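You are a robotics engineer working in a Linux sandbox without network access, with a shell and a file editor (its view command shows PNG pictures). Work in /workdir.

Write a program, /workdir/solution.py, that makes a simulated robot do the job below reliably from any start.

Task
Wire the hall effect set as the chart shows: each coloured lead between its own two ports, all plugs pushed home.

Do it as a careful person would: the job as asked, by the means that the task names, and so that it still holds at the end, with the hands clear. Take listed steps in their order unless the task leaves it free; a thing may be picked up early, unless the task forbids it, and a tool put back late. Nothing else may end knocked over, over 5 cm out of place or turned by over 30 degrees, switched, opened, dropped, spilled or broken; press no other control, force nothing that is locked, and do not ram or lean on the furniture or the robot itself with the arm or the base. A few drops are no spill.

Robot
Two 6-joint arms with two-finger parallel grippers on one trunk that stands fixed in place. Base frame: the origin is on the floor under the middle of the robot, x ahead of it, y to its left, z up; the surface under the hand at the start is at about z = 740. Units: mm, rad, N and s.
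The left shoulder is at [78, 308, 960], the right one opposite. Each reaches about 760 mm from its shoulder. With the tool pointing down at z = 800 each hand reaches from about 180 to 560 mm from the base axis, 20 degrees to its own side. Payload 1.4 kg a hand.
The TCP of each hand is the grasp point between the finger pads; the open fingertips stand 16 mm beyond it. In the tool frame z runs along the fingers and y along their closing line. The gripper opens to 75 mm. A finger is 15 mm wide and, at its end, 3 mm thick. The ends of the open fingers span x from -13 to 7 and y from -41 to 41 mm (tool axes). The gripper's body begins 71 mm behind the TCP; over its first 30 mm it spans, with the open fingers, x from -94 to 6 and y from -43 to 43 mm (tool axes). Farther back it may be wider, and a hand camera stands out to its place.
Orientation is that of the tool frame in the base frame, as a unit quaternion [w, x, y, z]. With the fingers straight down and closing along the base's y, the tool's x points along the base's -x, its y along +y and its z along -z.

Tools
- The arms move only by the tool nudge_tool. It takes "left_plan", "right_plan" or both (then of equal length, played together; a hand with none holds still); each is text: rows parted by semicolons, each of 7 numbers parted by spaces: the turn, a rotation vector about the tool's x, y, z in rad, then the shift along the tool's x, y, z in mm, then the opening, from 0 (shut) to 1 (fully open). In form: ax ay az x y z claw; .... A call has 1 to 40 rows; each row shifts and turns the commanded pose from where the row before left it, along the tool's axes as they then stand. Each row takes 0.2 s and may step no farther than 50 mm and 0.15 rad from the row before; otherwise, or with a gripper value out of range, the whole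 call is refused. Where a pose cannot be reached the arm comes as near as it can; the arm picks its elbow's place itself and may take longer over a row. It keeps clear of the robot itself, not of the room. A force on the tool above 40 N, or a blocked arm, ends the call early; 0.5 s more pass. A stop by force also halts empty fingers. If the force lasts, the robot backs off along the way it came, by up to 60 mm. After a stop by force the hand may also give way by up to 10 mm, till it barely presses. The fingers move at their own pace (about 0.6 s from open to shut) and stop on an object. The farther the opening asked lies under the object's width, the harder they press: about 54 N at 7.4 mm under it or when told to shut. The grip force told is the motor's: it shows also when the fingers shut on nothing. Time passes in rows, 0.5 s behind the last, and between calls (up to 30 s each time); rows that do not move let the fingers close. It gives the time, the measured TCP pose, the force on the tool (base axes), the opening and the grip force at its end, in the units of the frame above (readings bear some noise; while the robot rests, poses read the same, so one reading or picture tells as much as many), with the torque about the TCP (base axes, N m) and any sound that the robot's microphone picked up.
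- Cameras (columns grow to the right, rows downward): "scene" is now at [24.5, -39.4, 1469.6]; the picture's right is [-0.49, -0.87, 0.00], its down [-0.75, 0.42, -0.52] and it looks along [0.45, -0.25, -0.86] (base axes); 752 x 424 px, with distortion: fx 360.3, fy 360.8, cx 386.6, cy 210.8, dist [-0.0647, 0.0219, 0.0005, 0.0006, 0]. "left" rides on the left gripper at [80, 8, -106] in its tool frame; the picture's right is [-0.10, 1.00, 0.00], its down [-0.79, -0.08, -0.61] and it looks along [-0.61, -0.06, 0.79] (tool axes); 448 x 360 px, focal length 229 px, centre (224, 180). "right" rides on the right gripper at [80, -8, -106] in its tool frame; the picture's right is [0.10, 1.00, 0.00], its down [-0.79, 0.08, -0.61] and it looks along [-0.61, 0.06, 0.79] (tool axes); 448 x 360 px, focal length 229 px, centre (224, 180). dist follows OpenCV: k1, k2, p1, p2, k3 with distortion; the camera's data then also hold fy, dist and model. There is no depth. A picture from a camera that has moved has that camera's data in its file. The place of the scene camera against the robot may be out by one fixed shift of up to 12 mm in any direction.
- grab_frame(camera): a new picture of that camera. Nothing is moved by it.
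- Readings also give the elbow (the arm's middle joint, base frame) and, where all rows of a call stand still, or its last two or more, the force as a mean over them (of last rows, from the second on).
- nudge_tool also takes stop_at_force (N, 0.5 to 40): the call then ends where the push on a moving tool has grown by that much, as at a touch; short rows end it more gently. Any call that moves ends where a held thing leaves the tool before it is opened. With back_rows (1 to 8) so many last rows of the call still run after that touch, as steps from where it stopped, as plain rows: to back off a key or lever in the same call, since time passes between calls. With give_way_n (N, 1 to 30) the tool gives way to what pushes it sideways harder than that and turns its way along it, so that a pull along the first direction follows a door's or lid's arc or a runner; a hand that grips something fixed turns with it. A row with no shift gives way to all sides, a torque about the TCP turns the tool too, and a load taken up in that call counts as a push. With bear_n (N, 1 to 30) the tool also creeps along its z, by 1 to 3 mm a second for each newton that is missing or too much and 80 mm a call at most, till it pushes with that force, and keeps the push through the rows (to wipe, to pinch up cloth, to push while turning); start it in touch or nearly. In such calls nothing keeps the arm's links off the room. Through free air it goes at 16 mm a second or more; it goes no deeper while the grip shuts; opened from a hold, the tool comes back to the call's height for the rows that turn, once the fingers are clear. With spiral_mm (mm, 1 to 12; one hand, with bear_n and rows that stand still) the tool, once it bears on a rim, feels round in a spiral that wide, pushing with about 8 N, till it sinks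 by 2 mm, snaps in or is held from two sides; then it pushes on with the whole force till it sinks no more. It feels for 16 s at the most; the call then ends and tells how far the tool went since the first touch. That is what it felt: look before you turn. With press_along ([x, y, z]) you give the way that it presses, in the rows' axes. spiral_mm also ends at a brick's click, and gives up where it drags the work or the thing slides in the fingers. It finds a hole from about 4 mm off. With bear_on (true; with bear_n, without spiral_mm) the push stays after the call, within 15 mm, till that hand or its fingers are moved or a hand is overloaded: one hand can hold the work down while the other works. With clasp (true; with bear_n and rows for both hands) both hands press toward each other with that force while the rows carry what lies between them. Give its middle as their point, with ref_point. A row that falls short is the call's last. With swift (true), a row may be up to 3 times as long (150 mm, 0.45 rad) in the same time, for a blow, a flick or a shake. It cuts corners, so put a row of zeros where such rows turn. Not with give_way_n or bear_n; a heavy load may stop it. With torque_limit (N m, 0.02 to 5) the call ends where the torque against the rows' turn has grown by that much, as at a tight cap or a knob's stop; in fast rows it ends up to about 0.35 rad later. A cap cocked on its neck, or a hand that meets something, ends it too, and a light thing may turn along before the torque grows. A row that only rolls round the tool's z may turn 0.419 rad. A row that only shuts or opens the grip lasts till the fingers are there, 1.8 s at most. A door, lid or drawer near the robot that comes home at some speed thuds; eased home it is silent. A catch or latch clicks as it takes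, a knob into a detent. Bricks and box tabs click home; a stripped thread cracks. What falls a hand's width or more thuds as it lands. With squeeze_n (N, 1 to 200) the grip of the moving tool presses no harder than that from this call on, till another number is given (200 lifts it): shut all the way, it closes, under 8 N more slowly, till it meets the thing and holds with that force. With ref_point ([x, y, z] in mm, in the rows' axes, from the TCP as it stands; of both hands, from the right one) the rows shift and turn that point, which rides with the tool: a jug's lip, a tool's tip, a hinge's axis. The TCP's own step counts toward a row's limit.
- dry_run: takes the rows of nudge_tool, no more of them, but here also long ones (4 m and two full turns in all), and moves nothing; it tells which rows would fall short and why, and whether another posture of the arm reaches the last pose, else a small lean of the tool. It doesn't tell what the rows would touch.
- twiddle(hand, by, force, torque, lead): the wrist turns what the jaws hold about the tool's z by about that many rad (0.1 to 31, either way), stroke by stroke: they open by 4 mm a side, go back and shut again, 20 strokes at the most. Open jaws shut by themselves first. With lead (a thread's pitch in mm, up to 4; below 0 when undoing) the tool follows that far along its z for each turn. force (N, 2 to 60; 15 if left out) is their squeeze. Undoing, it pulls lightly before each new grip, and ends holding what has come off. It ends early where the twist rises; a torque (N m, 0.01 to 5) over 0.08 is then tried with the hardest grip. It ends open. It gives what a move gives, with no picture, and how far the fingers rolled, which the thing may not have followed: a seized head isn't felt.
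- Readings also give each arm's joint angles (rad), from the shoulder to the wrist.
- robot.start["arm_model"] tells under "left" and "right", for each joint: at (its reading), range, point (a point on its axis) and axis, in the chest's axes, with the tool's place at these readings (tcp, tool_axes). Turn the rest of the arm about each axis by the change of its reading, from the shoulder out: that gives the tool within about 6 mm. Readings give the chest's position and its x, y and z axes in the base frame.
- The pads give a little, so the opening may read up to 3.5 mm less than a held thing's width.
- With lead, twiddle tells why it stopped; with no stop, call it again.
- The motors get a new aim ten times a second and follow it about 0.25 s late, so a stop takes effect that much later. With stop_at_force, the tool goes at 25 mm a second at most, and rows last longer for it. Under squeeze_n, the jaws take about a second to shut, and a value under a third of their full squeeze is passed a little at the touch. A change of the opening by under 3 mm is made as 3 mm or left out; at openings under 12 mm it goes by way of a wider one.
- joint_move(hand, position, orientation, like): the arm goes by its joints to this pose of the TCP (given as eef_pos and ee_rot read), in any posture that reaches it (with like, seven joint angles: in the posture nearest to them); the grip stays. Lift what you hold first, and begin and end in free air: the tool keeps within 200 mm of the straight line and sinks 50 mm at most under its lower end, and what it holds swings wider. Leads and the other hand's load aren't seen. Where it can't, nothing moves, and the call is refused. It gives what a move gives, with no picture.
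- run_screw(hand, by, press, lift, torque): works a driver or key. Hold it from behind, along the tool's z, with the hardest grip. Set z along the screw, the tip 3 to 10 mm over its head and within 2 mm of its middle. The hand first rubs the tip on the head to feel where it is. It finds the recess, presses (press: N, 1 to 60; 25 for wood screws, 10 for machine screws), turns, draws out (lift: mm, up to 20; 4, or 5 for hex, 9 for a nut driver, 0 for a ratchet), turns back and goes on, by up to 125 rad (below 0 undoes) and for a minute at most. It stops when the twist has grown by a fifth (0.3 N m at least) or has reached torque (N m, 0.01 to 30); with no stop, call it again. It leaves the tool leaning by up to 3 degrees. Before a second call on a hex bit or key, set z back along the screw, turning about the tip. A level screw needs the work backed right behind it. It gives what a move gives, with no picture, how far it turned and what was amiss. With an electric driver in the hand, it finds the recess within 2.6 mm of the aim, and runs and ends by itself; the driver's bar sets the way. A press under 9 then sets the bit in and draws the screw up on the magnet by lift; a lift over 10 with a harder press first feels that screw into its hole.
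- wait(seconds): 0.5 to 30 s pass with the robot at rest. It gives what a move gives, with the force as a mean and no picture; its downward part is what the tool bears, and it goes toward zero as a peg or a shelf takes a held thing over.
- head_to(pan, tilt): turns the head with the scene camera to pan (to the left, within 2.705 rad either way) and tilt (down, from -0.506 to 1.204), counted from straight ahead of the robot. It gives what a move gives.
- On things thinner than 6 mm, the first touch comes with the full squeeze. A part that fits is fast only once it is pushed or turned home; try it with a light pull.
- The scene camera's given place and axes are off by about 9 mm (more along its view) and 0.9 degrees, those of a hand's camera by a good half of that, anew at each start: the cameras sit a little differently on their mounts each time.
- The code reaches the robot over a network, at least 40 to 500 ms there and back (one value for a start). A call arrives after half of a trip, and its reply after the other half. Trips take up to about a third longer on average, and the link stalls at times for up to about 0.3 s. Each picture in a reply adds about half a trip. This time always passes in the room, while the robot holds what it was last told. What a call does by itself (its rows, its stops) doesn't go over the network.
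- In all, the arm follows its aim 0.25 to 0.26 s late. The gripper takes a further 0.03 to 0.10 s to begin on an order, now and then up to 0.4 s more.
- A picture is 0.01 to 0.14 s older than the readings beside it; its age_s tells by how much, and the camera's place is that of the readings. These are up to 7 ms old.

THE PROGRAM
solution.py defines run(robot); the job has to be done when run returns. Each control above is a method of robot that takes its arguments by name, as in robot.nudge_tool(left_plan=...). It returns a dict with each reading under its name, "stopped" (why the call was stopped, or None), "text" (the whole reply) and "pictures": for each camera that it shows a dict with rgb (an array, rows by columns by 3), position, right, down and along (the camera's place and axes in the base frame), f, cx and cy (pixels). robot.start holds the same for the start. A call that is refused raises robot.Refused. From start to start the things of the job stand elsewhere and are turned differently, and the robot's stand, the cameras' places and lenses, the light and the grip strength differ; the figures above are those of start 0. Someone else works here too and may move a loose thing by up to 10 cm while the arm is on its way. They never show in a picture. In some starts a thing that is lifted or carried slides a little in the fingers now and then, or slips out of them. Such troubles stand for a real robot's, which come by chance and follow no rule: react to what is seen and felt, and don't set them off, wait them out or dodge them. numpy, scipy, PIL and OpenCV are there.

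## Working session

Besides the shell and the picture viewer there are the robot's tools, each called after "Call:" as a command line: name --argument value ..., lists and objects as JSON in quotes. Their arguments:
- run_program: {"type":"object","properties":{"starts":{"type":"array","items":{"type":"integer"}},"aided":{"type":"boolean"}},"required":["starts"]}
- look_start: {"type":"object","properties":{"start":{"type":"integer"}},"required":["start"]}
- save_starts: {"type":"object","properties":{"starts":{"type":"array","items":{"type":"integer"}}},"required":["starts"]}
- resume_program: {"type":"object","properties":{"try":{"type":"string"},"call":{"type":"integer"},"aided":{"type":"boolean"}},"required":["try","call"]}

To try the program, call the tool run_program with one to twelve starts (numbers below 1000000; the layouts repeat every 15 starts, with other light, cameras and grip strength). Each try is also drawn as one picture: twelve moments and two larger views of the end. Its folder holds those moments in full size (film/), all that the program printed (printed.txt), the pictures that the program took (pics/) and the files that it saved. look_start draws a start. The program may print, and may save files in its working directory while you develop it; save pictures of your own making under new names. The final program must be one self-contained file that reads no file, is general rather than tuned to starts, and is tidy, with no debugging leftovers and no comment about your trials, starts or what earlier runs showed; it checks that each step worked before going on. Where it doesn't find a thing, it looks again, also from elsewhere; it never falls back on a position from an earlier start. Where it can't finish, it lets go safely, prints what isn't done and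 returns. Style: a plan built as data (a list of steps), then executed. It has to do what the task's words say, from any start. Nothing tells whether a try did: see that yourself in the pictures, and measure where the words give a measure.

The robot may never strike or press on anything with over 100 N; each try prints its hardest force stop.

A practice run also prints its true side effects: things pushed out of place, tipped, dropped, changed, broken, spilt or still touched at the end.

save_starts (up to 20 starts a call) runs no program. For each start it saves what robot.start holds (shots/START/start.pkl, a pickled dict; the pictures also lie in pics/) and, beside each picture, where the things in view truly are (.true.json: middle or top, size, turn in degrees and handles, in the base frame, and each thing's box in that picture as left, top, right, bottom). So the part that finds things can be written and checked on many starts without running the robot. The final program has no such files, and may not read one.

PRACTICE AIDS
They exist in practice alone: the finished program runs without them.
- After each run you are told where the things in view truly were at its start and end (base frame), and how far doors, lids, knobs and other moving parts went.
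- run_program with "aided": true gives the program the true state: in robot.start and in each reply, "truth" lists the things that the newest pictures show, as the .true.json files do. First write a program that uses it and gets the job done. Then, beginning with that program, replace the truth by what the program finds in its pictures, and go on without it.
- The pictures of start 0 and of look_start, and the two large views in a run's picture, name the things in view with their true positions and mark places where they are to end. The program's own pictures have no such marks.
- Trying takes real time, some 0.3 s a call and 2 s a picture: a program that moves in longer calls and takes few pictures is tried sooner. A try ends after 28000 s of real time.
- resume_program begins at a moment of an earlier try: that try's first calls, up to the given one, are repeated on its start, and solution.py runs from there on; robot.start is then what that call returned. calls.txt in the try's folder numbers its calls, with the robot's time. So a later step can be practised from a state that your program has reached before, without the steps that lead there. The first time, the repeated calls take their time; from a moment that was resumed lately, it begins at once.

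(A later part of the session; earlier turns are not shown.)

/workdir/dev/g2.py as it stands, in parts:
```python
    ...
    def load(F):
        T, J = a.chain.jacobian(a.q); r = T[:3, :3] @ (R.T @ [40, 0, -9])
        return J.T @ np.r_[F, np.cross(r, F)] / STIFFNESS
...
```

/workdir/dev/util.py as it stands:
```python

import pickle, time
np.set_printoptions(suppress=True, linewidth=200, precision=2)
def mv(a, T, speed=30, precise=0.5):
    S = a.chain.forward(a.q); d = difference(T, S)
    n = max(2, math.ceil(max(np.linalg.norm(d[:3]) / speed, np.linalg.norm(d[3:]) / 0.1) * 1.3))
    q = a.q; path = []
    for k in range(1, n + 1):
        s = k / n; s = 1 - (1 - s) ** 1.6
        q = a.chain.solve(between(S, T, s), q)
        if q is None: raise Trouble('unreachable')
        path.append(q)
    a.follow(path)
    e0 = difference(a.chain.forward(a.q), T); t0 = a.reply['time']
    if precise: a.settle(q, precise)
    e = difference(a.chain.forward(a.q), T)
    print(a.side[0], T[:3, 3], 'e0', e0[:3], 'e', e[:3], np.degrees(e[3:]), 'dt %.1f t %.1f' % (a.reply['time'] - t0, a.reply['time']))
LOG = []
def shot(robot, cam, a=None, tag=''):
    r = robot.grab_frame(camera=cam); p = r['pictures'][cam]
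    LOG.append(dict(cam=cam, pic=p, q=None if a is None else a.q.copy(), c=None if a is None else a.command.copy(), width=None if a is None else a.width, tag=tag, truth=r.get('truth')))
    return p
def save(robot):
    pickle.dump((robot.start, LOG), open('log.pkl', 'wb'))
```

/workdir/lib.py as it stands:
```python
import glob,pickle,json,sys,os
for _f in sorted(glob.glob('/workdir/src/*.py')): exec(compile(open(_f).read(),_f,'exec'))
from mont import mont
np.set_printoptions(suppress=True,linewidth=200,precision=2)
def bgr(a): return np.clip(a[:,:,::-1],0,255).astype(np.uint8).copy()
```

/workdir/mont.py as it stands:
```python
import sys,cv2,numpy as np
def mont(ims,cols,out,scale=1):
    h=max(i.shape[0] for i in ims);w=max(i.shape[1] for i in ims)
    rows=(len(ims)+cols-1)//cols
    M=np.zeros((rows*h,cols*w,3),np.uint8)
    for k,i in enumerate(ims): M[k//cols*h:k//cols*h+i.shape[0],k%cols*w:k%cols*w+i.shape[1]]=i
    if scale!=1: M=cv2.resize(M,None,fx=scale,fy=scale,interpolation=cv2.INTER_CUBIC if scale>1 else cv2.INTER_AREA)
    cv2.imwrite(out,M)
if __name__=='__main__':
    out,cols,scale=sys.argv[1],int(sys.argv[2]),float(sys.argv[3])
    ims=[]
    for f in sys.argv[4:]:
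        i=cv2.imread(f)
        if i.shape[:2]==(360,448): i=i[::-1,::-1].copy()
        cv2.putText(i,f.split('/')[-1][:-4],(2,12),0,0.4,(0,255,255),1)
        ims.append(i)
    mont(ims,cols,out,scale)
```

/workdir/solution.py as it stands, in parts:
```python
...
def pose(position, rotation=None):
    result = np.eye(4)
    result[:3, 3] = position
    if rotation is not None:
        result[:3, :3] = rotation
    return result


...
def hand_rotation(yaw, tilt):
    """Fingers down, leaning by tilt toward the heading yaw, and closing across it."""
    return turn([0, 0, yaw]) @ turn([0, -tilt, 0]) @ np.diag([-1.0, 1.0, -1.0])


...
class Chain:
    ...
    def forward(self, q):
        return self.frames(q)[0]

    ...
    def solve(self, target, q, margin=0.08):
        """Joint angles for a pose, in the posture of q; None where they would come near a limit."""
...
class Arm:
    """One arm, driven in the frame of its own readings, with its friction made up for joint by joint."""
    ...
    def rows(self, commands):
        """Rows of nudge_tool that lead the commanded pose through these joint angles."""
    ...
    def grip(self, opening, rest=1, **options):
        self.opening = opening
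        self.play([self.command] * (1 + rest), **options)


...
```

View /workdir/v/a.png

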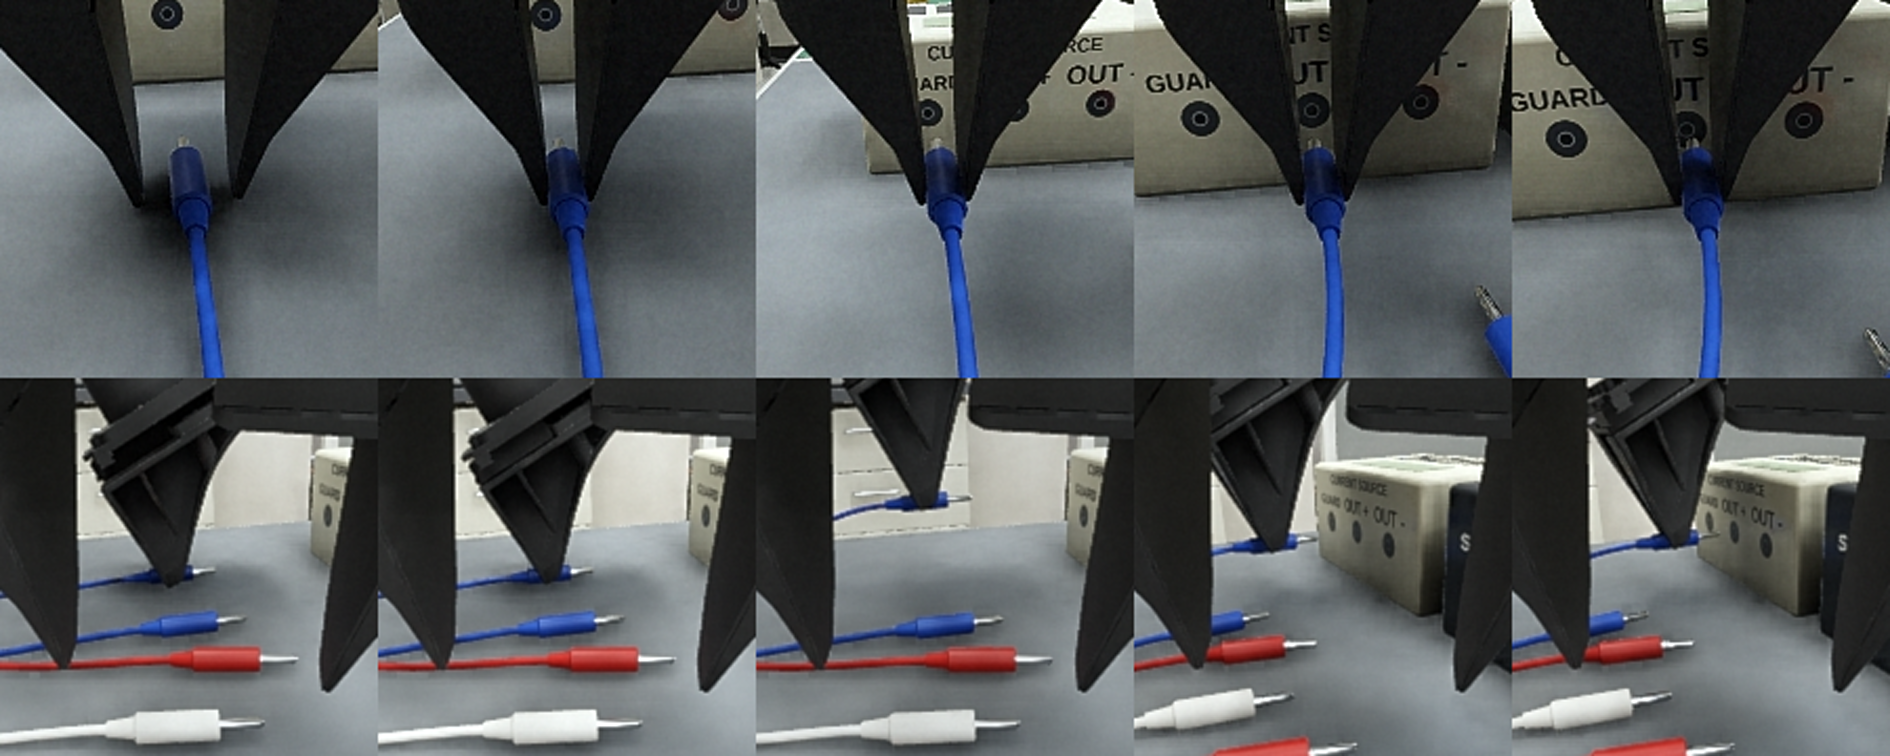

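```bash
cd /workdir
cat > dev/g3.py <<'EOF'
def run(robot):
    try: go(robot)
    finally: save(robot)
def go(robot):
    A = {s: Arm(robot, s) for s in ('left', 'right')}
    a, b = A['left'], A['right']
    off = np.array([13, 3, 2, 0, 19, -41.6]) * 1e-3
    def qd(T): return a.chain.solve(T, a.q) - off
    def rd(T): return a.chain.forward(qd(T))
    def tell(tag):
        print('  ', tag, a.chain.forward(a.q + off)[:3, 3], a.width, [(x['centre'], x['yaw'], x['tilt']) for x in a.reply['truth'] if x['name'] == 'blue plug'], [l for l in a.reply['text'].splitlines() if 'heard' in l])
    def both(tag):
        shot(robot, 'scene', a, tag); shot(robot, 'right', b, tag); tell(tag)
    mv(b, pose([330, -450, 980], hand_rotation(1.3, .9)), precise=0)
    robot.head_to(pan=0.1, tilt=0.95)
    R = hand_rotation(0.035, .5)
    a.opening = 26
    mv(a, rd(pose([432, 176, 790], R)), precise=1)
    mv(a, rd(pose([432, 176, 750], R)), precise=0)
    a.grip(0, rest=2); both('closed')
    for z, t in ((900, .6), (1050, .9), (1150, 1.1), (1230, 1.2)):
        mv(a, pose([400, 150, z], hand_rotation(-.3, t)), precise=0); both('up')
    mv(a, pose([450, -100, 1230], hand_rotation(-.7, 1.2)), precise=0); both('over')
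    for p, y, t in (([450, -100, 1180], -.7, 1.2), ([410, -100, 1140], -.7, 1.1), ([340, -100, 1070], -.7, 1.0), ([300, -50, 1000], -.6, .8), ([310, 30, 920], -.4, .7), ([380, 60, 850], -.1, .5), ([450, 60, 790], 0, .5)):
        mv(a, pose(p, hand_rotation(y, t)), precise=0); both('down')
    for x in (330, 300, 280, 260, 240):
        for t in (0.5, 0.3):
            q = a.chain.solve(pose([x, 100, 757], hand_rotation(0, t)), a.q)
            if q is None: print(x, t, 'noik'); continue
            print(x, t, robot.dry_run(left_plan=';'.join(a.rows([q])))['text'][:200])
EOF
cat src/*.py dev/util.py dev/g3.py > solution.py
```

```text
(no output)
```

Call:
run_program --starts '[0]' --aided true

```text
start 0: the program crashed; ended at 0 s after 0 calls; force stops 0; side effects: none; picture: runs/009_start0/film.png
truly, at the start (base frame, mm): blue lead middle [335.0, 130.0, 743.0]; blue plug middle [448.0, 176.0, 745.0], turned -88.0 degrees; blue plug middle [450.0, 91.0, 745.0], turned -88.0 degrees; red lead middle [342.0, 29.0, 743.0]; red plug middle [463.0, 48.0, 745.0], turned -101.0 degrees; red plug middle [446.0, -35.0, 745.0], turned -101.0 degrees; white lead middle [318.0, -25.0, 743.0]; white plug middle [436.0, 4.0, 745.0], turned -97.0 degrees; white plug middle [426.0, -81.0, 745.0], turned -97.0 degrees; black lead middle [395.0, -143.0, 743.0]; black plug middle [510.0, -101.0, 745.0], turned -91.0 degrees; black plug middle [509.0, -186.0, 745.0], turned -91.0 degrees; yellow lead middle [289.0, -243.0, 743.0]; yellow plug middle [408.0, -271.0, 745.0], turned -124.0 degrees; yellow plug middle [361.0, -342.0, 746.0], turned -123.0 degrees; green lead middle [376.0, -367.0, 743.0]
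truly, at the end (base frame, mm): blue lead middle [335.0, 130.0, 743.0]; blue plug middle [448.0, 176.0, 745.0], turned -88.0 degrees; blue plug middle [450.0, 91.0, 745.0], turned -88.0 degrees; red lead middle [342.0, 29.0, 743.0]; red plug middle [463.0, 48.0, 745.0], turned -101.0 degrees; red plug middle [446.0, -35.0, 745.0], turned -101.0 degrees; white lead middle [318.0, -25.0, 743.0]; white plug middle [436.0, 4.0, 745.0], turned -97.0 degrees; white plug middle [426.0, -81.0, 745.0], turned -97.0 degrees; black lead middle [395.0, -143.0, 743.0]; black plug middle [510.0, -101.0, 745.0], turned -91.0 degrees; black plug middle [509.0, -186.0, 745.0], turned -91.0 degrees; yellow lead middle [289.0, -243.0, 743.0]; yellow plug middle [408.0, -271.0, 745.0], turned -124.0 degrees; yellow plug middle [361.0, -342.0, 746.0], turned -123.0 degrees; green lead middle [376.0, -367.0, 743.0]
Traceback (most recent call last):
  File "solution.py", line 499, in run
    try: go(robot)
         ~~^^^^^^^
  File "solution.py", line 511, in go
    mv(b, pose([330, -450, 980], hand_rotation(1.3, .9)), precise=0)
    ~~^^^^^^^^^^^^^^^^^^^^^^^^^^^^^^^^^^^^^^^^^^^^^^^^^^^^^^^^^^^^^^
  File "solution.py", line 484, in mv
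    if q is None: raise Trouble('unreachable')
                  ^^^^^^^^^^^^^^^^^^^^^^^^^^^^
<run_path>.Trouble: unreachable
```

```bash
cd /workdir; d=$(ls -d runs/* | tail -1); echo $d; grep -v '^[lr] ' $d/printed.txt | head -14 | cut -c1-220; python3 - $d <<'EOF'
from lib import *
st,L=pickle.load(open(sys.argv[1]+'/log.pkl','rb'))
S=[bgr(l['pic']['rgb'])[20:380,170:618] for l in L if l['cam']=='scene'];R=[bgr(l['pic']['rgb'][::-1,::-1]) for l in L if l['cam']=='right']
mont([R[3],R[4],R[5],R[7],S[8],S[9],S[10],S[-1]],4,'v/b.png')
EOF
```

```text
runs/009_start0
Traceback (most recent call last):
  File "solution.py", line 499, in run
    try: go(robot)
         ~~^^^^^^^
  File "solution.py", line 511, in go
    mv(b, pose([330, -450, 980], hand_rotation(1.3, .9)), precise=0)
    ~~^^^^^^^^^^^^^^^^^^^^^^^^^^^^^^^^^^^^^^^^^^^^^^^^^^^^^^^^^^^^^^
  File "solution.py", line 484, in mv
    if q is None: raise Trouble('unreachable')
  File "<stdin>", line 4, in <module>
IndexError: list index out of range
```

View /workdir/v/b.png

```text
The path /workdir/v/b.png does not exist. Please provide a valid path.
```

```bash
cd /workdir && ls && wc -l src/*.py dev/*.py && cat src/a_arm.py
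```

```text
ba.py
ba2.py
ba3.py
ba4.py
ba5.py
ba6.py
cam.py
common.py
dev
kin.py
lib.py
mont.py
pics
runs
shots
solution.py
src
start0
t1.py
v
  240 src/a_arm.py
   86 src/b_view.py
  147 src/c_plugs.py
   16 dev/cal.py
   17 dev/fr.py
   25 dev/g1.py
   49 dev/g2.py
   30 dev/g3.py
   24 dev/util.py
  634 total
import itertools
import math

import cv2
import numpy as np
from scipy import ndimage
from scipy.optimize import least_squares

# ---------------------------------------------------------------- geometry


def turn(vector):
    """Rotation matrix of a rotation vector."""
    return cv2.Rodrigues(np.asarray(vector, float))[0]


def turn_vector(matrix):
    """Rotation vector of a rotation matrix (turns below half a circle)."""
    skew = np.array([matrix[2, 1] - matrix[1, 2], matrix[0, 2] - matrix[2, 0], matrix[1, 0] - matrix[0, 1]]) / 2
    size = np.linalg.norm(skew)
    return skew * (math.atan2(size, (np.trace(matrix) - 1) / 2) / size if size > 1e-12 else 1.0)


def pose(position, rotation=None):
    result = np.eye(4)
    result[:3, 3] = position
    if rotation is not None:
        result[:3, :3] = rotation
    return result


def inverse(frame):
    return pose(-frame[:3, :3].T @ frame[:3, 3], frame[:3, :3].T)


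def apply(frame, points):
    return np.asarray(points, float) @ frame[:3, :3].T + frame[:3, 3]


def shifted(frame, shift):
    return pose(frame[:3, 3] + shift, frame[:3, :3])


def small_pose(six):
    return pose(six[:3], turn(six[3:]))


def difference(to, start):
    """Shift and turn, in base axes, that lead from one pose to another."""
    return np.r_[to[:3, 3] - start[:3, 3], turn_vector(to[:3, :3] @ start[:3, :3].T)]


def between(start, to, share):
    step = difference(to, start) * share
    return pose(start[:3, 3] + step[:3], turn(step[3:]) @ start[:3, :3])


def unit(vector):
    return np.asarray(vector, float) / np.linalg.norm(vector)


def heading(yaw):
    return np.array([math.cos(yaw), math.sin(yaw), 0.0])


def wrap(angle):
    return (angle + math.pi) % (2 * math.pi) - math.pi


def hand_rotation(yaw, tilt):
    """Fingers down, leaning by tilt toward the heading yaw, and closing across it."""
    return turn([0, 0, yaw]) @ turn([0, -tilt, 0]) @ np.diag([-1.0, 1.0, -1.0])


def from_quaternion(quaternion):
    w, *vector = unit(quaternion)
    size = np.linalg.norm(vector)
    return turn(np.array(vector) / max(size, 1e-12) * 2 * math.atan2(size, w))


def to_quaternion(matrix):
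    vector = cv2.Rodrigues(matrix)[0].ravel()
    angle = np.linalg.norm(vector)
    return [math.cos(angle / 2), *(float(v) for v in vector / max(angle, 1e-12) * math.sin(angle / 2))]


# ---------------------------------------------------------------- the arms

JOINTS = [0, 1, 3, 4, 5, 6]                                    # places of the real joints in the readings
STIFFNESS = np.array([80e3, 80e3, 80e3, 10e3, 10e3, 10e3])     # N mm / rad
FRICTION_LAG = np.array([0.007, 0.026, 0.019, 0.026, 0.018, 0.016])   # rad, first guess of what a joint trails by
JOINT_TOLERANCE = np.array([0.0006, 0.0006, 0.0008, 0.0012, 0.0016, 0.005])
STRAIGHT_ELBOW = 0.62                                          # rad, the elbow is kept more bent than this
FULL_OPENING = 75.0


class Trouble(Exception):
    """A step did not work out; the message says what was seen or felt."""


class Chain:
    """Kinematics of one arm in the base frame."""

    def __init__(self, model, chest):
        self.axes = np.array([unit(model["axis"][j]) for j in JOINTS])
        self.points = np.array([model["point"][j] for j in JOINTS]) + chest
        self.zero = np.array([model["at"][j] for j in JOINTS])
        u, _, vt = np.linalg.svd(np.array(model["tool_axes"]).T)
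        self.tool = pose(np.array(model["tcp"]) + chest, u @ vt)
        self.low, self.high = np.array([model["range"][j] for j in JOINTS]).T
        self.low[2] = STRAIGHT_ELBOW

    def frames(self, q):
        """Tool pose, joint axes and points on them."""
        rotation, shift = np.eye(3), np.zeros(3)
        axes, points = np.empty((6, 3)), np.empty((6, 3))
        for j in range(6):
            axes[j], points[j] = rotation @ self.axes[j], rotation @ self.points[j] + shift
            rotation = rotation @ turn(self.axes[j] * (q[j] - self.zero[j]))
            shift = points[j] - rotation @ self.points[j]
        return pose(shift, rotation) @ self.tool, axes, points

    def forward(self, q):
        return self.frames(q)[0]

    def jacobian(self, q):
        tool, axes, points = self.frames(q)
        return tool, np.vstack([np.cross(axes, tool[:3, 3] - points).T, axes.T])

    def solve(self, target, q, margin=0.08):
        """Joint angles for a pose, in the posture of q; None where they would come near a limit."""
        q = np.array(q, float)
        for _ in range(40):
            tool, jacobian = self.jacobian(q)
            step = np.linalg.lstsq(jacobian, difference(target, tool), rcond=None)[0]
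            size = np.abs(step).max()
            q += step * min(1.0, 0.35 / max(size, 1e-9))
            q[2] = max(q[2], 0.4)
            if size < 1e-5:
                return q if np.all((q > self.low + margin) & (q < self.high - margin)) else None
        return None


class Arm:
    """One arm, driven in the frame of its own readings, with its friction made up for joint by joint."""

    def __init__(self, robot, side):
        self.robot, self.side = robot, side
        self.chain = Chain(robot.start["arm_model"][side], np.round(robot.start["chest position"]))
        self.lag = {1: FRICTION_LAG.copy(), -1: -FRICTION_LAG}
        self.opening = robot.start[side + "_grip_width"]
        self.read(robot.start)
        self.command = self.q.copy()

    def read(self, reply):
        self.reply = reply
        q = np.array(reply[self.side + "_joint angles"])[JOINTS]
        tool, jacobian = self.chain.jacobian(q)
        read = pose(reply[self.side + "_eef_pos"], from_quaternion(reply[self.side + "_ee_rot"]))
        weights = np.array([10, 10, 10, 1000, 1000, 1000.0])
        rows = np.vstack([jacobian * weights[:, None], np.eye(6) * 1200])
        self.q = q + np.linalg.lstsq(rows, np.r_[difference(read, tool) * weights, np.zeros(6)], rcond=None)[0]
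        self.width = reply[self.side + "_grip_width"]
        self.force = np.array(reply[self.side + "_force"])

    def rows(self, commands):
        """Rows of nudge_tool that lead the commanded pose through these joint angles."""
        rows, last = [], self.chain.forward(self.command)
        for command in commands:
            start, goal = last, self.chain.forward(command)
            step = difference(goal, start)
            count = max(1, math.ceil(max(np.linalg.norm(step[:3]) / 48, np.linalg.norm(step[3:]) / 0.145)))
            for k in range(1, count + 1):
                following = between(start, goal, k / count)
                local = inverse(last) @ following
                numbers = [*turn_vector(local[:3, :3]), *local[:3, 3], self.opening / FULL_OPENING]
                rows.append(" ".join(f"{n:.6f}" for n in numbers))
                last = following
        return rows

    def play(self, commands, **options):
        """Runs the commands; where the robot cuts them short, takes up its command anew and raises Trouble."""
        commands = [np.clip(c, self.chain.low - 0.1, self.chain.high - 0.01) for c in commands]
        rows = self.rows(commands)
        for first in range(0, len(rows), 40):
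            reply = self.robot.nudge_tool(**{self.side + "_plan": ";".join(rows[first:first + 40])}, **options)
            self.read(reply)
            short = [line for line in reply["text"].splitlines() if "out of reach" in line]
            if reply["stopped"] or short:
                self.hold_here()
                raise Trouble(f"{self.side} arm: {reply['stopped'] or short[0]}")
        self.command = commands[-1]

    def hold_here(self):
        """Makes the pose where the arm is its commanded pose."""
        tool = self.chain.forward(self.q)
        command = self.q.copy()
        try:
            self.read(self.robot.joint_move(hand=self.side, position=[float(v) for v in tool[:3, 3]],
                                            orientation=to_quaternion(tool[:3, :3]),
                                            like=self.reply[self.side + "_joint angles"]))
        except self.robot.Refused as refusal:
            print(f"{self.side} arm: {refusal}")
        self.command = command

    def lead(self, path):
        """Commands that make the joints follow a path: each runs ahead of it by the joint's lag."""
        commands, command, expected = [], self.command.copy(), self.q.copy()
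        for q in path:
            for j in np.flatnonzero(np.abs(q - expected) > JOINT_TOLERANCE):
                command[j] = q[j] + self.lag[1 if q[j] > expected[j] else -1][j]
                expected[j] = q[j]
            commands.append(command.copy())
        return commands

    def follow(self, path, rest=1, **options):
        commands = self.lead(path)
        self.play(commands + commands[-1:] * rest, **options)

    def settle(self, goal, precision=0.5, rounds=4):
        """Creeps to the joint angles goal in free air and learns the joints' lags on the way."""
        for _ in range(rounds):
            error = difference(self.chain.forward(goal), self.chain.forward(self.q))
            if np.linalg.norm(error[:3]) < precision and np.linalg.norm(error[3:]) < 0.01 * max(precision, 1):
                return
            before, wanted = self.q.copy(), goal - self.q
            command = self.command.copy()
            for j in np.flatnonzero(np.abs(wanted) > JOINT_TOLERANCE):
                command[j] = goal[j] + self.lag[1 if wanted[j] > 0 else -1][j]
            self.play([(command + self.command) / 2, command, command])
            for j in np.flatnonzero(np.abs(wanted) > JOINT_TOLERANCE):
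                way = 1 if wanted[j] > 0 else -1
                lag = way * (command[j] - self.q[j])
                if way * (self.q[j] - before[j]) < 0.0004:
                    lag += 0.06 * FRICTION_LAG[j]
                self.lag[way][j] = way * np.clip(lag, 0.1 * FRICTION_LAG[j], 2.5 * FRICTION_LAG[j])

    def grip(self, opening, rest=1, **options):
        self.opening = opening
        self.play([self.command] * (1 + rest), **options)
```

```bash
cd /workdir && cat src/b_view.py src/c_plugs.py && cat lib.py && cat dev/util.py
```

```text
# ---------------------------------------------------------------- pictures


def camera_pose(picture):
    u, _, vt = np.linalg.svd(np.array([picture["right"], picture["down"], picture["along"]], float).T)
    return pose(picture["position"], u @ vt)


class View:
    """A picture with the best known pose of its camera."""

    def __init__(self, picture, frame=None):
        self.rgb = np.asarray(picture["rgb"], np.float32)
        self.grey = self.rgb.mean(axis=2)
        self.frame = camera_pose(picture) if frame is None else frame
        self.focal = np.array([picture["f"], picture.get("fy", picture["f"])], float)
        self.centre = np.array([picture["cx"], picture["cy"]], float) - 0.5
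        self.dist = np.array(picture.get("dist", np.zeros(5)), float)

    def distort(self, flat):
        k1, k2, p1, p2, k3 = self.dist
        x, y = flat[..., 0], flat[..., 1]
        r2 = np.minimum(x * x + y * y, 2.5)
        radial = 1 + r2 * (k1 + r2 * (k2 + r2 * k3))
        return np.stack([x * radial + 2 * p1 * x * y + p2 * (r2 + 2 * x * x),
                         y * radial + 2 * p2 * x * y + p1 * (r2 + 2 * y * y)], axis=-1)

    def project(self, points, frame=None):
        local = apply(inverse(self.frame if frame is None else frame), points)
        flat = local[..., :2] / np.maximum(local[..., 2:], 1e-3)
        return (self.distort(flat) if self.dist.any() else flat) * self.focal + self.centre

    def rays(self, pixels):
        wanted = (np.asarray(pixels, float) - self.centre) / self.focal
        flat = wanted.copy()
        for _ in range(8 if self.dist.any() else 0):
            flat += wanted - self.distort(flat)
        return np.concatenate([flat, np.ones_like(flat[..., :1])], axis=-1) @ self.frame[:3, :3].T

    def on_plane(self, pixels, point, normal):
        rays, eye = self.rays(pixels), self.frame[:3, 3]
        return eye + rays * (np.dot(np.asarray(point) - eye, normal) / (rays @ np.asarray(normal, float)))[..., None]

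    def sees(self, pixels, margin=0):
        height, width = self.grey.shape
        return np.all((pixels >= margin) & (pixels <= np.array([width, height]) - 1 - margin), axis=-1)


def sample(image, pixels, outside=0.0):
    """Interpolated values of an image at an array of pixels."""
    flat = np.clip(pixels, -1e4, 1e4).astype(np.float32)
    grid = flat if flat.ndim == 3 else flat.reshape(1, -1, 2)
    values = cv2.remap(image, grid, None, cv2.INTER_LINEAR, borderMode=cv2.BORDER_CONSTANT, borderValue=[outside] * 4)
    return values.reshape(pixels.shape[:-1] + image.shape[2:])


def plane_grid(origin, across, down, columns, rows):
    """Points origin + column * across + row * down, as an array of rows by columns."""
    return origin + np.asarray(columns)[None, :, None] * across + np.asarray(rows)[:, None, None] * down


def peaks(score, least, apart):
    """Rows and columns of the local maxima above least, the best first."""
    found = np.argwhere((score == ndimage.maximum_filter(score, size=apart)) & (score > least))
    return found[np.argsort(-score[tuple(found.T)])]


def peak_offset(score, row, column):
    """Where between the cells a maximum lies, as (rows, columns)."""
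    offsets = []
    for line, at in ((score[:, column], row), (score[row], column)):
        bend = 2 * line[at] - line[at - 1] - line[at + 1] if 0 < at < len(line) - 1 else 0
        offsets.append((line[at + 1] - line[at - 1]) / (2 * bend) if bend > 1e-9 else 0.0)
    return np.array(offsets)


def correlate(image, pattern, mask, grain=1.0):
    """Normalised correlation with a pattern under a mask, at each place of the image."""
    mask = (mask / mask.sum()).astype(np.float32)
    pattern = pattern - (pattern * mask).sum()
    pattern = (pattern * mask / math.sqrt((pattern ** 2 * mask).sum())).astype(np.float32)
    image = image - image.mean()
    spread = cv2.filter2D(image * image, -1, mask) - cv2.filter2D(image, -1, mask) ** 2
    return cv2.filter2D(image, -1, pattern) / np.sqrt(np.maximum(spread, 0) + grain ** 2)


# ---------------------------------------------------------------- leads and plugs in pictures

# A plug's frame has its origin in the middle of the sleeve and its x axis toward the pin.
SLEEVE_RADIUS, SLEEVE_END, PIN_TIP, BOOT_END = 5.5, 15.0, 31.0, -25.0
UP = np.array([0.0, 0.0, 1.0])
HUES = {"red": (2, 0.95), "yellow": (50, 1.0), "green": (132, 0.6), "blue": (-138, 0.78)}   # degrees, strength
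COLOURS = [*HUES, "white", "black"]


def smooth_background(rgb, mask, reach):
    """The colour of a plain surface that fills most of the mask, with its soft shading."""
    small = cv2.resize(rgb, None, fx=0.25, fy=0.25, interpolation=cv2.INTER_AREA)
    within = cv2.resize(mask.astype(np.float32), small.shape[1::-1], interpolation=cv2.INTER_AREA) > 0.99
    overall = np.median(small[within] if within.any() else small.reshape(-1, 3), axis=0)
    ground = np.broadcast_to(overall, small.shape)
    for limit in (0.3, 0.22, 0.15):
        ratio = small / np.maximum(ground, 1)
        plain = (within & (np.abs(ratio.mean(axis=2) - 1) < limit) & (np.ptp(ratio, axis=2) < 0.13)).astype(np.float32)
        weight = cv2.GaussianBlur(plain, (0, 0), reach / 4)[..., None]
        ground = (cv2.GaussianBlur(small * plain[..., None], (0, 0), reach / 4) + 0.01 * overall) / (weight + 0.01)
    return np.maximum(cv2.resize(ground.astype(np.float32), rgb.shape[1::-1], interpolation=cv2.INTER_LINEAR), 8)


def colour_shares(rgb, ground):
    """For each lead colour, how much of each pixel has it (0 to 1), against a grey ground."""
    ratio = rgb / ground
    light = ratio.mean(axis=-1)
    a, b = ratio[..., 0] - (ratio[..., 1] + ratio[..., 2]) / 2, (ratio[..., 1] - ratio[..., 2]) * 0.866
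    shares = {}
    for colour, (hue, strength) in HUES.items():
        cos, sin = math.cos(math.radians(hue)), math.sin(math.radians(hue))
        off = np.maximum(np.abs(b * cos - a * sin) - 0.04, 0)
        shares[colour] = (a * cos + b * sin - 1.7 * off - 0.08) / (0.7 * strength)
    tint = np.hypot(a, b)
    brightest = np.clip(255 / ground.mean(axis=-1) - 1, 0.18, 0.6)
    shares["white"] = (ratio.min(axis=-1) - 1.03) / (0.65 * brightest) - np.maximum(tint - 0.25, 0) * 4
    shares["black"] = (0.8 - light) / 0.42 - np.maximum(tint - 0.13, 0) * 6
    return {colour: np.clip(share, 0, 1).astype(np.float32) for colour, share in shares.items()}


def plug_probes(eyes, slack):
    """Points inside and outside a plug's outline, in its frame, for cameras at eyes (in that frame).

    Gives the points (cameras by points by 3) and, for each, its part of the outline and its sign.
    """
    distance = np.linalg.norm(eyes, axis=1, keepdims=True)
    across = np.linalg.norm(eyes[:, 1:], axis=1, keepdims=True)
    toward = eyes * [0, 1, 1] / across
    side = np.cross([1.0, 0, 0], toward)
    stretch = slack * distance / across
    behind = np.where(eyes[:, :1] < 0, 1.0, -1.0)
    points, parts, signs = [], [], []

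    def add(part, sign, along, aside, raised=0.0):
        points.append(np.array([1.0, 0, 0]) * along + side * aside + toward * raised)
        parts.append(part)
        signs.append(sign)

    for way in (-1, 1):
        for along in (-12, -6, 0, 6, 12):
            add("side", 1, along, way * (SLEEVE_RADIUS - slack))
            add("side", -1, along, way * (SLEEVE_RADIUS + slack))
            add("core", 1, along, way * 1.5)
        for aside in (2.6, 3.6):
            rim = behind * math.sqrt(SLEEVE_RADIUS ** 2 - aside ** 2)
            add("front", 1, SLEEVE_END - stretch, way * aside, rim)
            add("front", -1, SLEEVE_END + stretch, way * aside, rim)
        for along in (20, 26):
            add("ahead", -1, along + stretch, way * 3.2, behind * 4)
        for along, radius in ((-19, 3.9), (-23, 3.1)):
            add("boot", 1, along, way * max(radius - slack, 0))
            add("boot", -1, along, way * (radius + slack), -behind * 2)
    for along in (36, 42):
        add("ahead", -1, along + stretch, 0)
    for along in (-27, -31):
        add("cord", 1, along, 0)
    return np.stack(points, axis=1), np.array(parts), np.array(signs)


PART_WEIGHTS = {"side": 0.3, "core": 0.22, "front": 0.2, "boot": 0.16, "cord": 0.12, "ahead": 0.25}


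def plug_scores(view, share, origins, rotations, slack):
    """How well plugs at these poses fit a colour's share of the picture; 1 is a perfect fit."""
    eyes = np.einsum("nij,ni->nj", rotations, view.frame[:3, 3] - origins)
    probes, parts, signs = plug_probes(eyes, slack)
    values = sample(share, view.project(origins[:, None] + probes @ rotations.transpose(0, 2, 1)), np.nan)
    values = np.where(np.isnan(values), 0.3, values)
    weights = np.array([sign * PART_WEIGHTS[part] / np.sum((parts == part) & (signs == sign))
                        for part, sign in zip(parts, signs)])
    return values @ weights


def yaw_rotations(yaws):
    cos, sin, zero = np.cos(yaws), np.sin(yaws), np.zeros_like(yaws)
    return np.stack([cos, -sin, zero, sin, cos, zero, zero, zero, zero + 1], axis=-1).reshape(-1, 3, 3)


def grid(*axes):
    return np.stack(np.meshgrid(*axes, indexing="ij"), axis=-1).reshape(-1, len(axes))


class Plug:
    """A plug as seen lying on the table."""

    def __init__(self, colour, position, yaw, score):
        self.colour, self.position, self.yaw, self.score = colour, position, wrap(yaw), score

    def __repr__(self):
        return f"{self.colour} plug at {self.position[0]:.0f}, {self.position[1]:.0f}, turned {math.degrees(self.yaw):.0f}"


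def fit_lying_plug(view, share, colour, position, yaws, span):
    """The best fitting plug within span mm of a position, from rough to fine."""
    pixel = np.linalg.norm(position - view.frame[:3, 3]) / view.focal[0]
    steps = np.linspace(-1, 1, 5)
    for fine in (0, 1, 2, 3):
        slack = max(0.9 * pixel, (2.6, 1.8, 1.2, 0.9)[fine])
        tries = grid(steps * span, steps * span * (0.6 if fine else 0.5), yaws)
        rotations = yaw_rotations(tries[:, 2])
        origins = position + rotations[:, :, 0] * tries[:, :1] + rotations[:, :, 1] * tries[:, 1:2]
        scores = plug_scores(view, share, origins, rotations, slack)
        best = scores.argmax()
        position, yaw = origins[best], tries[best, 2]
        yaws, span = yaw + steps * (0.16, 0.08, 0.04, 0.0)[fine], (3.6, 1.8, 0.9, 0.0)[fine]
    score = plug_scores(view, share, position[None], yaw_rotations(np.array([yaw])), max(1.2 * pixel, 1.8))[0]
    return Plug(colour, position, yaw, float(score))


def find_plugs(view, share, colour, area, allowed, most=6):
    """Plugs of one colour that lie in an area (a grid of points 1 mm apart), the best fit first."""
    flat = sample(share, view.project(area))
    disc = cv2.getStructuringElement(cv2.MORPH_ELLIPSE, (11, 11)).astype(np.float32)
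    thick = cv2.filter2D(flat, -1, disc / disc.sum())
    stout = cv2.GaussianBlur(np.maximum(thick - 0.45, 0), (0, 0), 5) * allowed * (thick > 0.45)
    stout *= cv2.blur(flat, (41, 41)) < 0.7
    plugs = []
    for row, column in peaks(stout, 0.02, 13)[:most]:
        plugs.append(fit_lying_plug(view, share, colour, area[row, column], np.radians(np.arange(0, 360, 12.0)), 7.0))
    kept = []
    for plug in sorted(plugs, key=lambda p: -p.score):
        offsets = [yaw_rotations(np.array([k.yaw]))[0].T @ (plug.position - k.position) for k in kept]
        if plug.score > 0.3 and all(abs(o[0]) > 30 or abs(o[1]) > 8 for o in offsets):
            kept.append(plug)
    return kept
import glob,pickle,json,sys,os
for _f in sorted(glob.glob('/workdir/src/*.py')): exec(compile(open(_f).read(),_f,'exec'))
from mont import mont
np.set_printoptions(suppress=True,linewidth=200,precision=2)
def bgr(a): return np.clip(a[:,:,::-1],0,255).astype(np.uint8).copy()

import pickle, time
np.set_printoptions(suppress=True, linewidth=200, precision=2)
def mv(a, T, speed=30, precise=0.5):
    S = a.chain.forward(a.q); d = difference(T, S)
    n = max(2, math.ceil(max(np.linalg.norm(d[:3]) / speed, np.linalg.norm(d[3:]) / 0.1) * 1.3))
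    q = a.q; path = []
    for k in range(1, n + 1):
        s = k / n; s = 1 - (1 - s) ** 1.6
        q = a.chain.solve(between(S, T, s), q)
        if q is None: raise Trouble('unreachable')
        path.append(q)
    a.follow(path)
    e0 = difference(a.chain.forward(a.q), T); t0 = a.reply['time']
    if precise: a.settle(q, precise)
    e = difference(a.chain.forward(a.q), T)
    print(a.side[0], T[:3, 3], 'e0', e0[:3], 'e', e[:3], np.degrees(e[3:]), 'dt %.1f t %.1f' % (a.reply['time'] - t0, a.reply['time']))
LOG = []
def shot(robot, cam, a=None, tag=''):
    r = robot.grab_frame(camera=cam); p = r['pictures'][cam]
    LOG.append(dict(cam=cam, pic=p, q=None if a is None else a.q.copy(), c=None if a is None else a.command.copy(), width=None if a is None else a.width, tag=tag, truth=r.get('truth')))
    return p
def save(robot):
    pickle.dump((robot.start, LOG), open('log.pkl', 'wb'))
```

```bash
cd /workdir && cat dev/g2.py dev/g3.py; ls runs; nproc; free -g
```

```text
def run(robot):
    A = {s: Arm(robot, s) for s in ('left', 'right')}
    a, b = A['left'], A['right']
    off = np.array([13, 3, 2, 0, 19, -41.6]) * 1e-3
    def qd(T): return a.chain.solve(T, a.q) - off
    def rd(T): return a.chain.forward(qd(T))
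    def tool(): return a.chain.forward(a.q + off)
    std = set(robot.start)
    def tell(tag):
        t = [t for t in a.reply['truth'] if t['name'] == 'blue plug' and t['centre'][1] > 110]
        ex = [l for l in a.reply['text'].splitlines() if l.split(':')[0] not in std and 'allow' not in l and 'mean' not in l]
        print('  ', tag, tool()[:3, 3], np.degrees(difference(tool(), pose([0,0,0],R))[3:]), a.width, a.force, [(x['centre'], x['yaw'], x['tilt']) for x in t], ex)
    def both(tag):
        shot(robot, 'left', a, tag); shot(robot, 'right', b, tag); tell(tag)
    mv(b, pose([440, -110, 900], hand_rotation(1.45, .45)), precise=0)
    mv(b, pose([505, -10, 810], hand_rotation(1.1, .65)), precise=0)
    R = hand_rotation(0.035, .5)
    a.opening = 26
    mv(a, rd(pose([432, 176, 790], R)), precise=1)
    mv(a, rd(pose([432, 176, 762], R)), precise=1)
    mv(a, rd(pose([432, 176, 750], R)), precise=0)
    a.grip(0, rest=2); both('closed')
    mv(a, rd(pose([437, 176, 800], R)), precise=0)
    R = hand_rotation(0, .5)
    def load(F):
        T, J = a.chain.jacobian(a.q); r = T[:3, :3] @ (R.T @ [40, 0, -9])
        return J.T @ np.r_[F, np.cross(r, F)] / STIFFNESS
    for dy, dz in ((0, 0), (2, 0), (0, 2)):
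        P = np.array([500, 134.5 + dy, 783 + dz])
        mv(a, rd(pose(P, R)), precise=1)
        path = [qd(pose(P + [d, 0, 0], R)) for d in (2, 4, 6, 8)]
        a.follow(path); a.settle(path[-1], 0.6); both('before')
        a.follow([qd(pose(P + [d, 0, 0], R)) for d in (10, 12, 14, 16)]); both('touch')
        for F in (2, 4, 7, 10, 13, 16, 20):
            x = tool()[0, 3]
            q = qd(pose([x + 3, *P[1:]], R))
            way = np.sign(qd(pose([x + 6, *P[1:]], R)) - q)
            c = q + np.where(way > 0, a.lag[1], a.lag[-1]) + load(np.array([F, 0, 0.]))
            a.play([(c + a.command) / 2, c, c]); tell(F)
        both('pushed')
        for F in (8, 0, -3, -6, -9, -12, -15, -18, -21, -24):
            x = tool()[0, 3]
            q = qd(pose([x - 2, *P[1:]], R))
            way = np.sign(qd(pose([x - 6, *P[1:]], R)) - q)
            c = q + np.where(way > 0, a.lag[1], a.lag[-1]) * (F < 0) + load(np.array([F, 0, 0.]))
            a.play([(c + a.command) / 2, c, c]); tell(F)
            if tool()[0, 3] < 510: break
        else: break
    save(robot)
def run(robot):
    try: go(robot)
    finally: save(robot)
def go(robot):
    A = {s: Arm(robot, s) for s in ('left', 'right')}
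    a, b = A['left'], A['right']
    off = np.array([13, 3, 2, 0, 19, -41.6]) * 1e-3
    def qd(T): return a.chain.solve(T, a.q) - off
    def rd(T): return a.chain.forward(qd(T))
    def tell(tag):
        print('  ', tag, a.chain.forward(a.q + off)[:3, 3], a.width, [(x['centre'], x['yaw'], x['tilt']) for x in a.reply['truth'] if x['name'] == 'blue plug'], [l for l in a.reply['text'].splitlines() if 'heard' in l])
    def both(tag):
        shot(robot, 'scene', a, tag); shot(robot, 'right', b, tag); tell(tag)
    mv(b, pose([330, -450, 980], hand_rotation(1.3, .9)), precise=0)
    robot.head_to(pan=0.1, tilt=0.95)
    R = hand_rotation(0.035, .5)
    a.opening = 26
    mv(a, rd(pose([432, 176, 790], R)), precise=1)
    mv(a, rd(pose([432, 176, 750], R)), precise=0)
    a.grip(0, rest=2); both('closed')
    for z, t in ((900, .6), (1050, .9), (1150, 1.1), (1230, 1.2)):
        mv(a, pose([400, 150, z], hand_rotation(-.3, t)), precise=0); both('up')
    mv(a, pose([450, -100, 1230], hand_rotation(-.7, 1.2)), precise=0); both('over')
    for p, y, t in (([450, -100, 1180], -.7, 1.2), ([410, -100, 1140], -.7, 1.1), ([340, -100, 1070], -.7, 1.0), ([300, -50, 1000], -.6, .8), ([310, 30, 920], -.4, .7), ([380, 60, 850], -.1, .5), ([450, 60, 790], 0, .5)):
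        mv(a, pose(p, hand_rotation(y, t)), precise=0); both('down')
    for x in (330, 300, 280, 260, 240):
        for t in (0.5, 0.3):
            q = a.chain.solve(pose([x, 100, 757], hand_rotation(0, t)), a.q)
            if q is None: print(x, t, 'noik'); continue
            print(x, t, robot.dry_run(left_plan=';'.join(a.rows([q])))['text'][:200])
002_start0
003_start0
004_start0
005_start0
005_start2
005_start8
006_start0
007_start0
008_start0
009_start0
2
               total        used        free      shared  buff/cache   available
Mem:               3           0           3           0           0           3
Swap:              0           0           0
```

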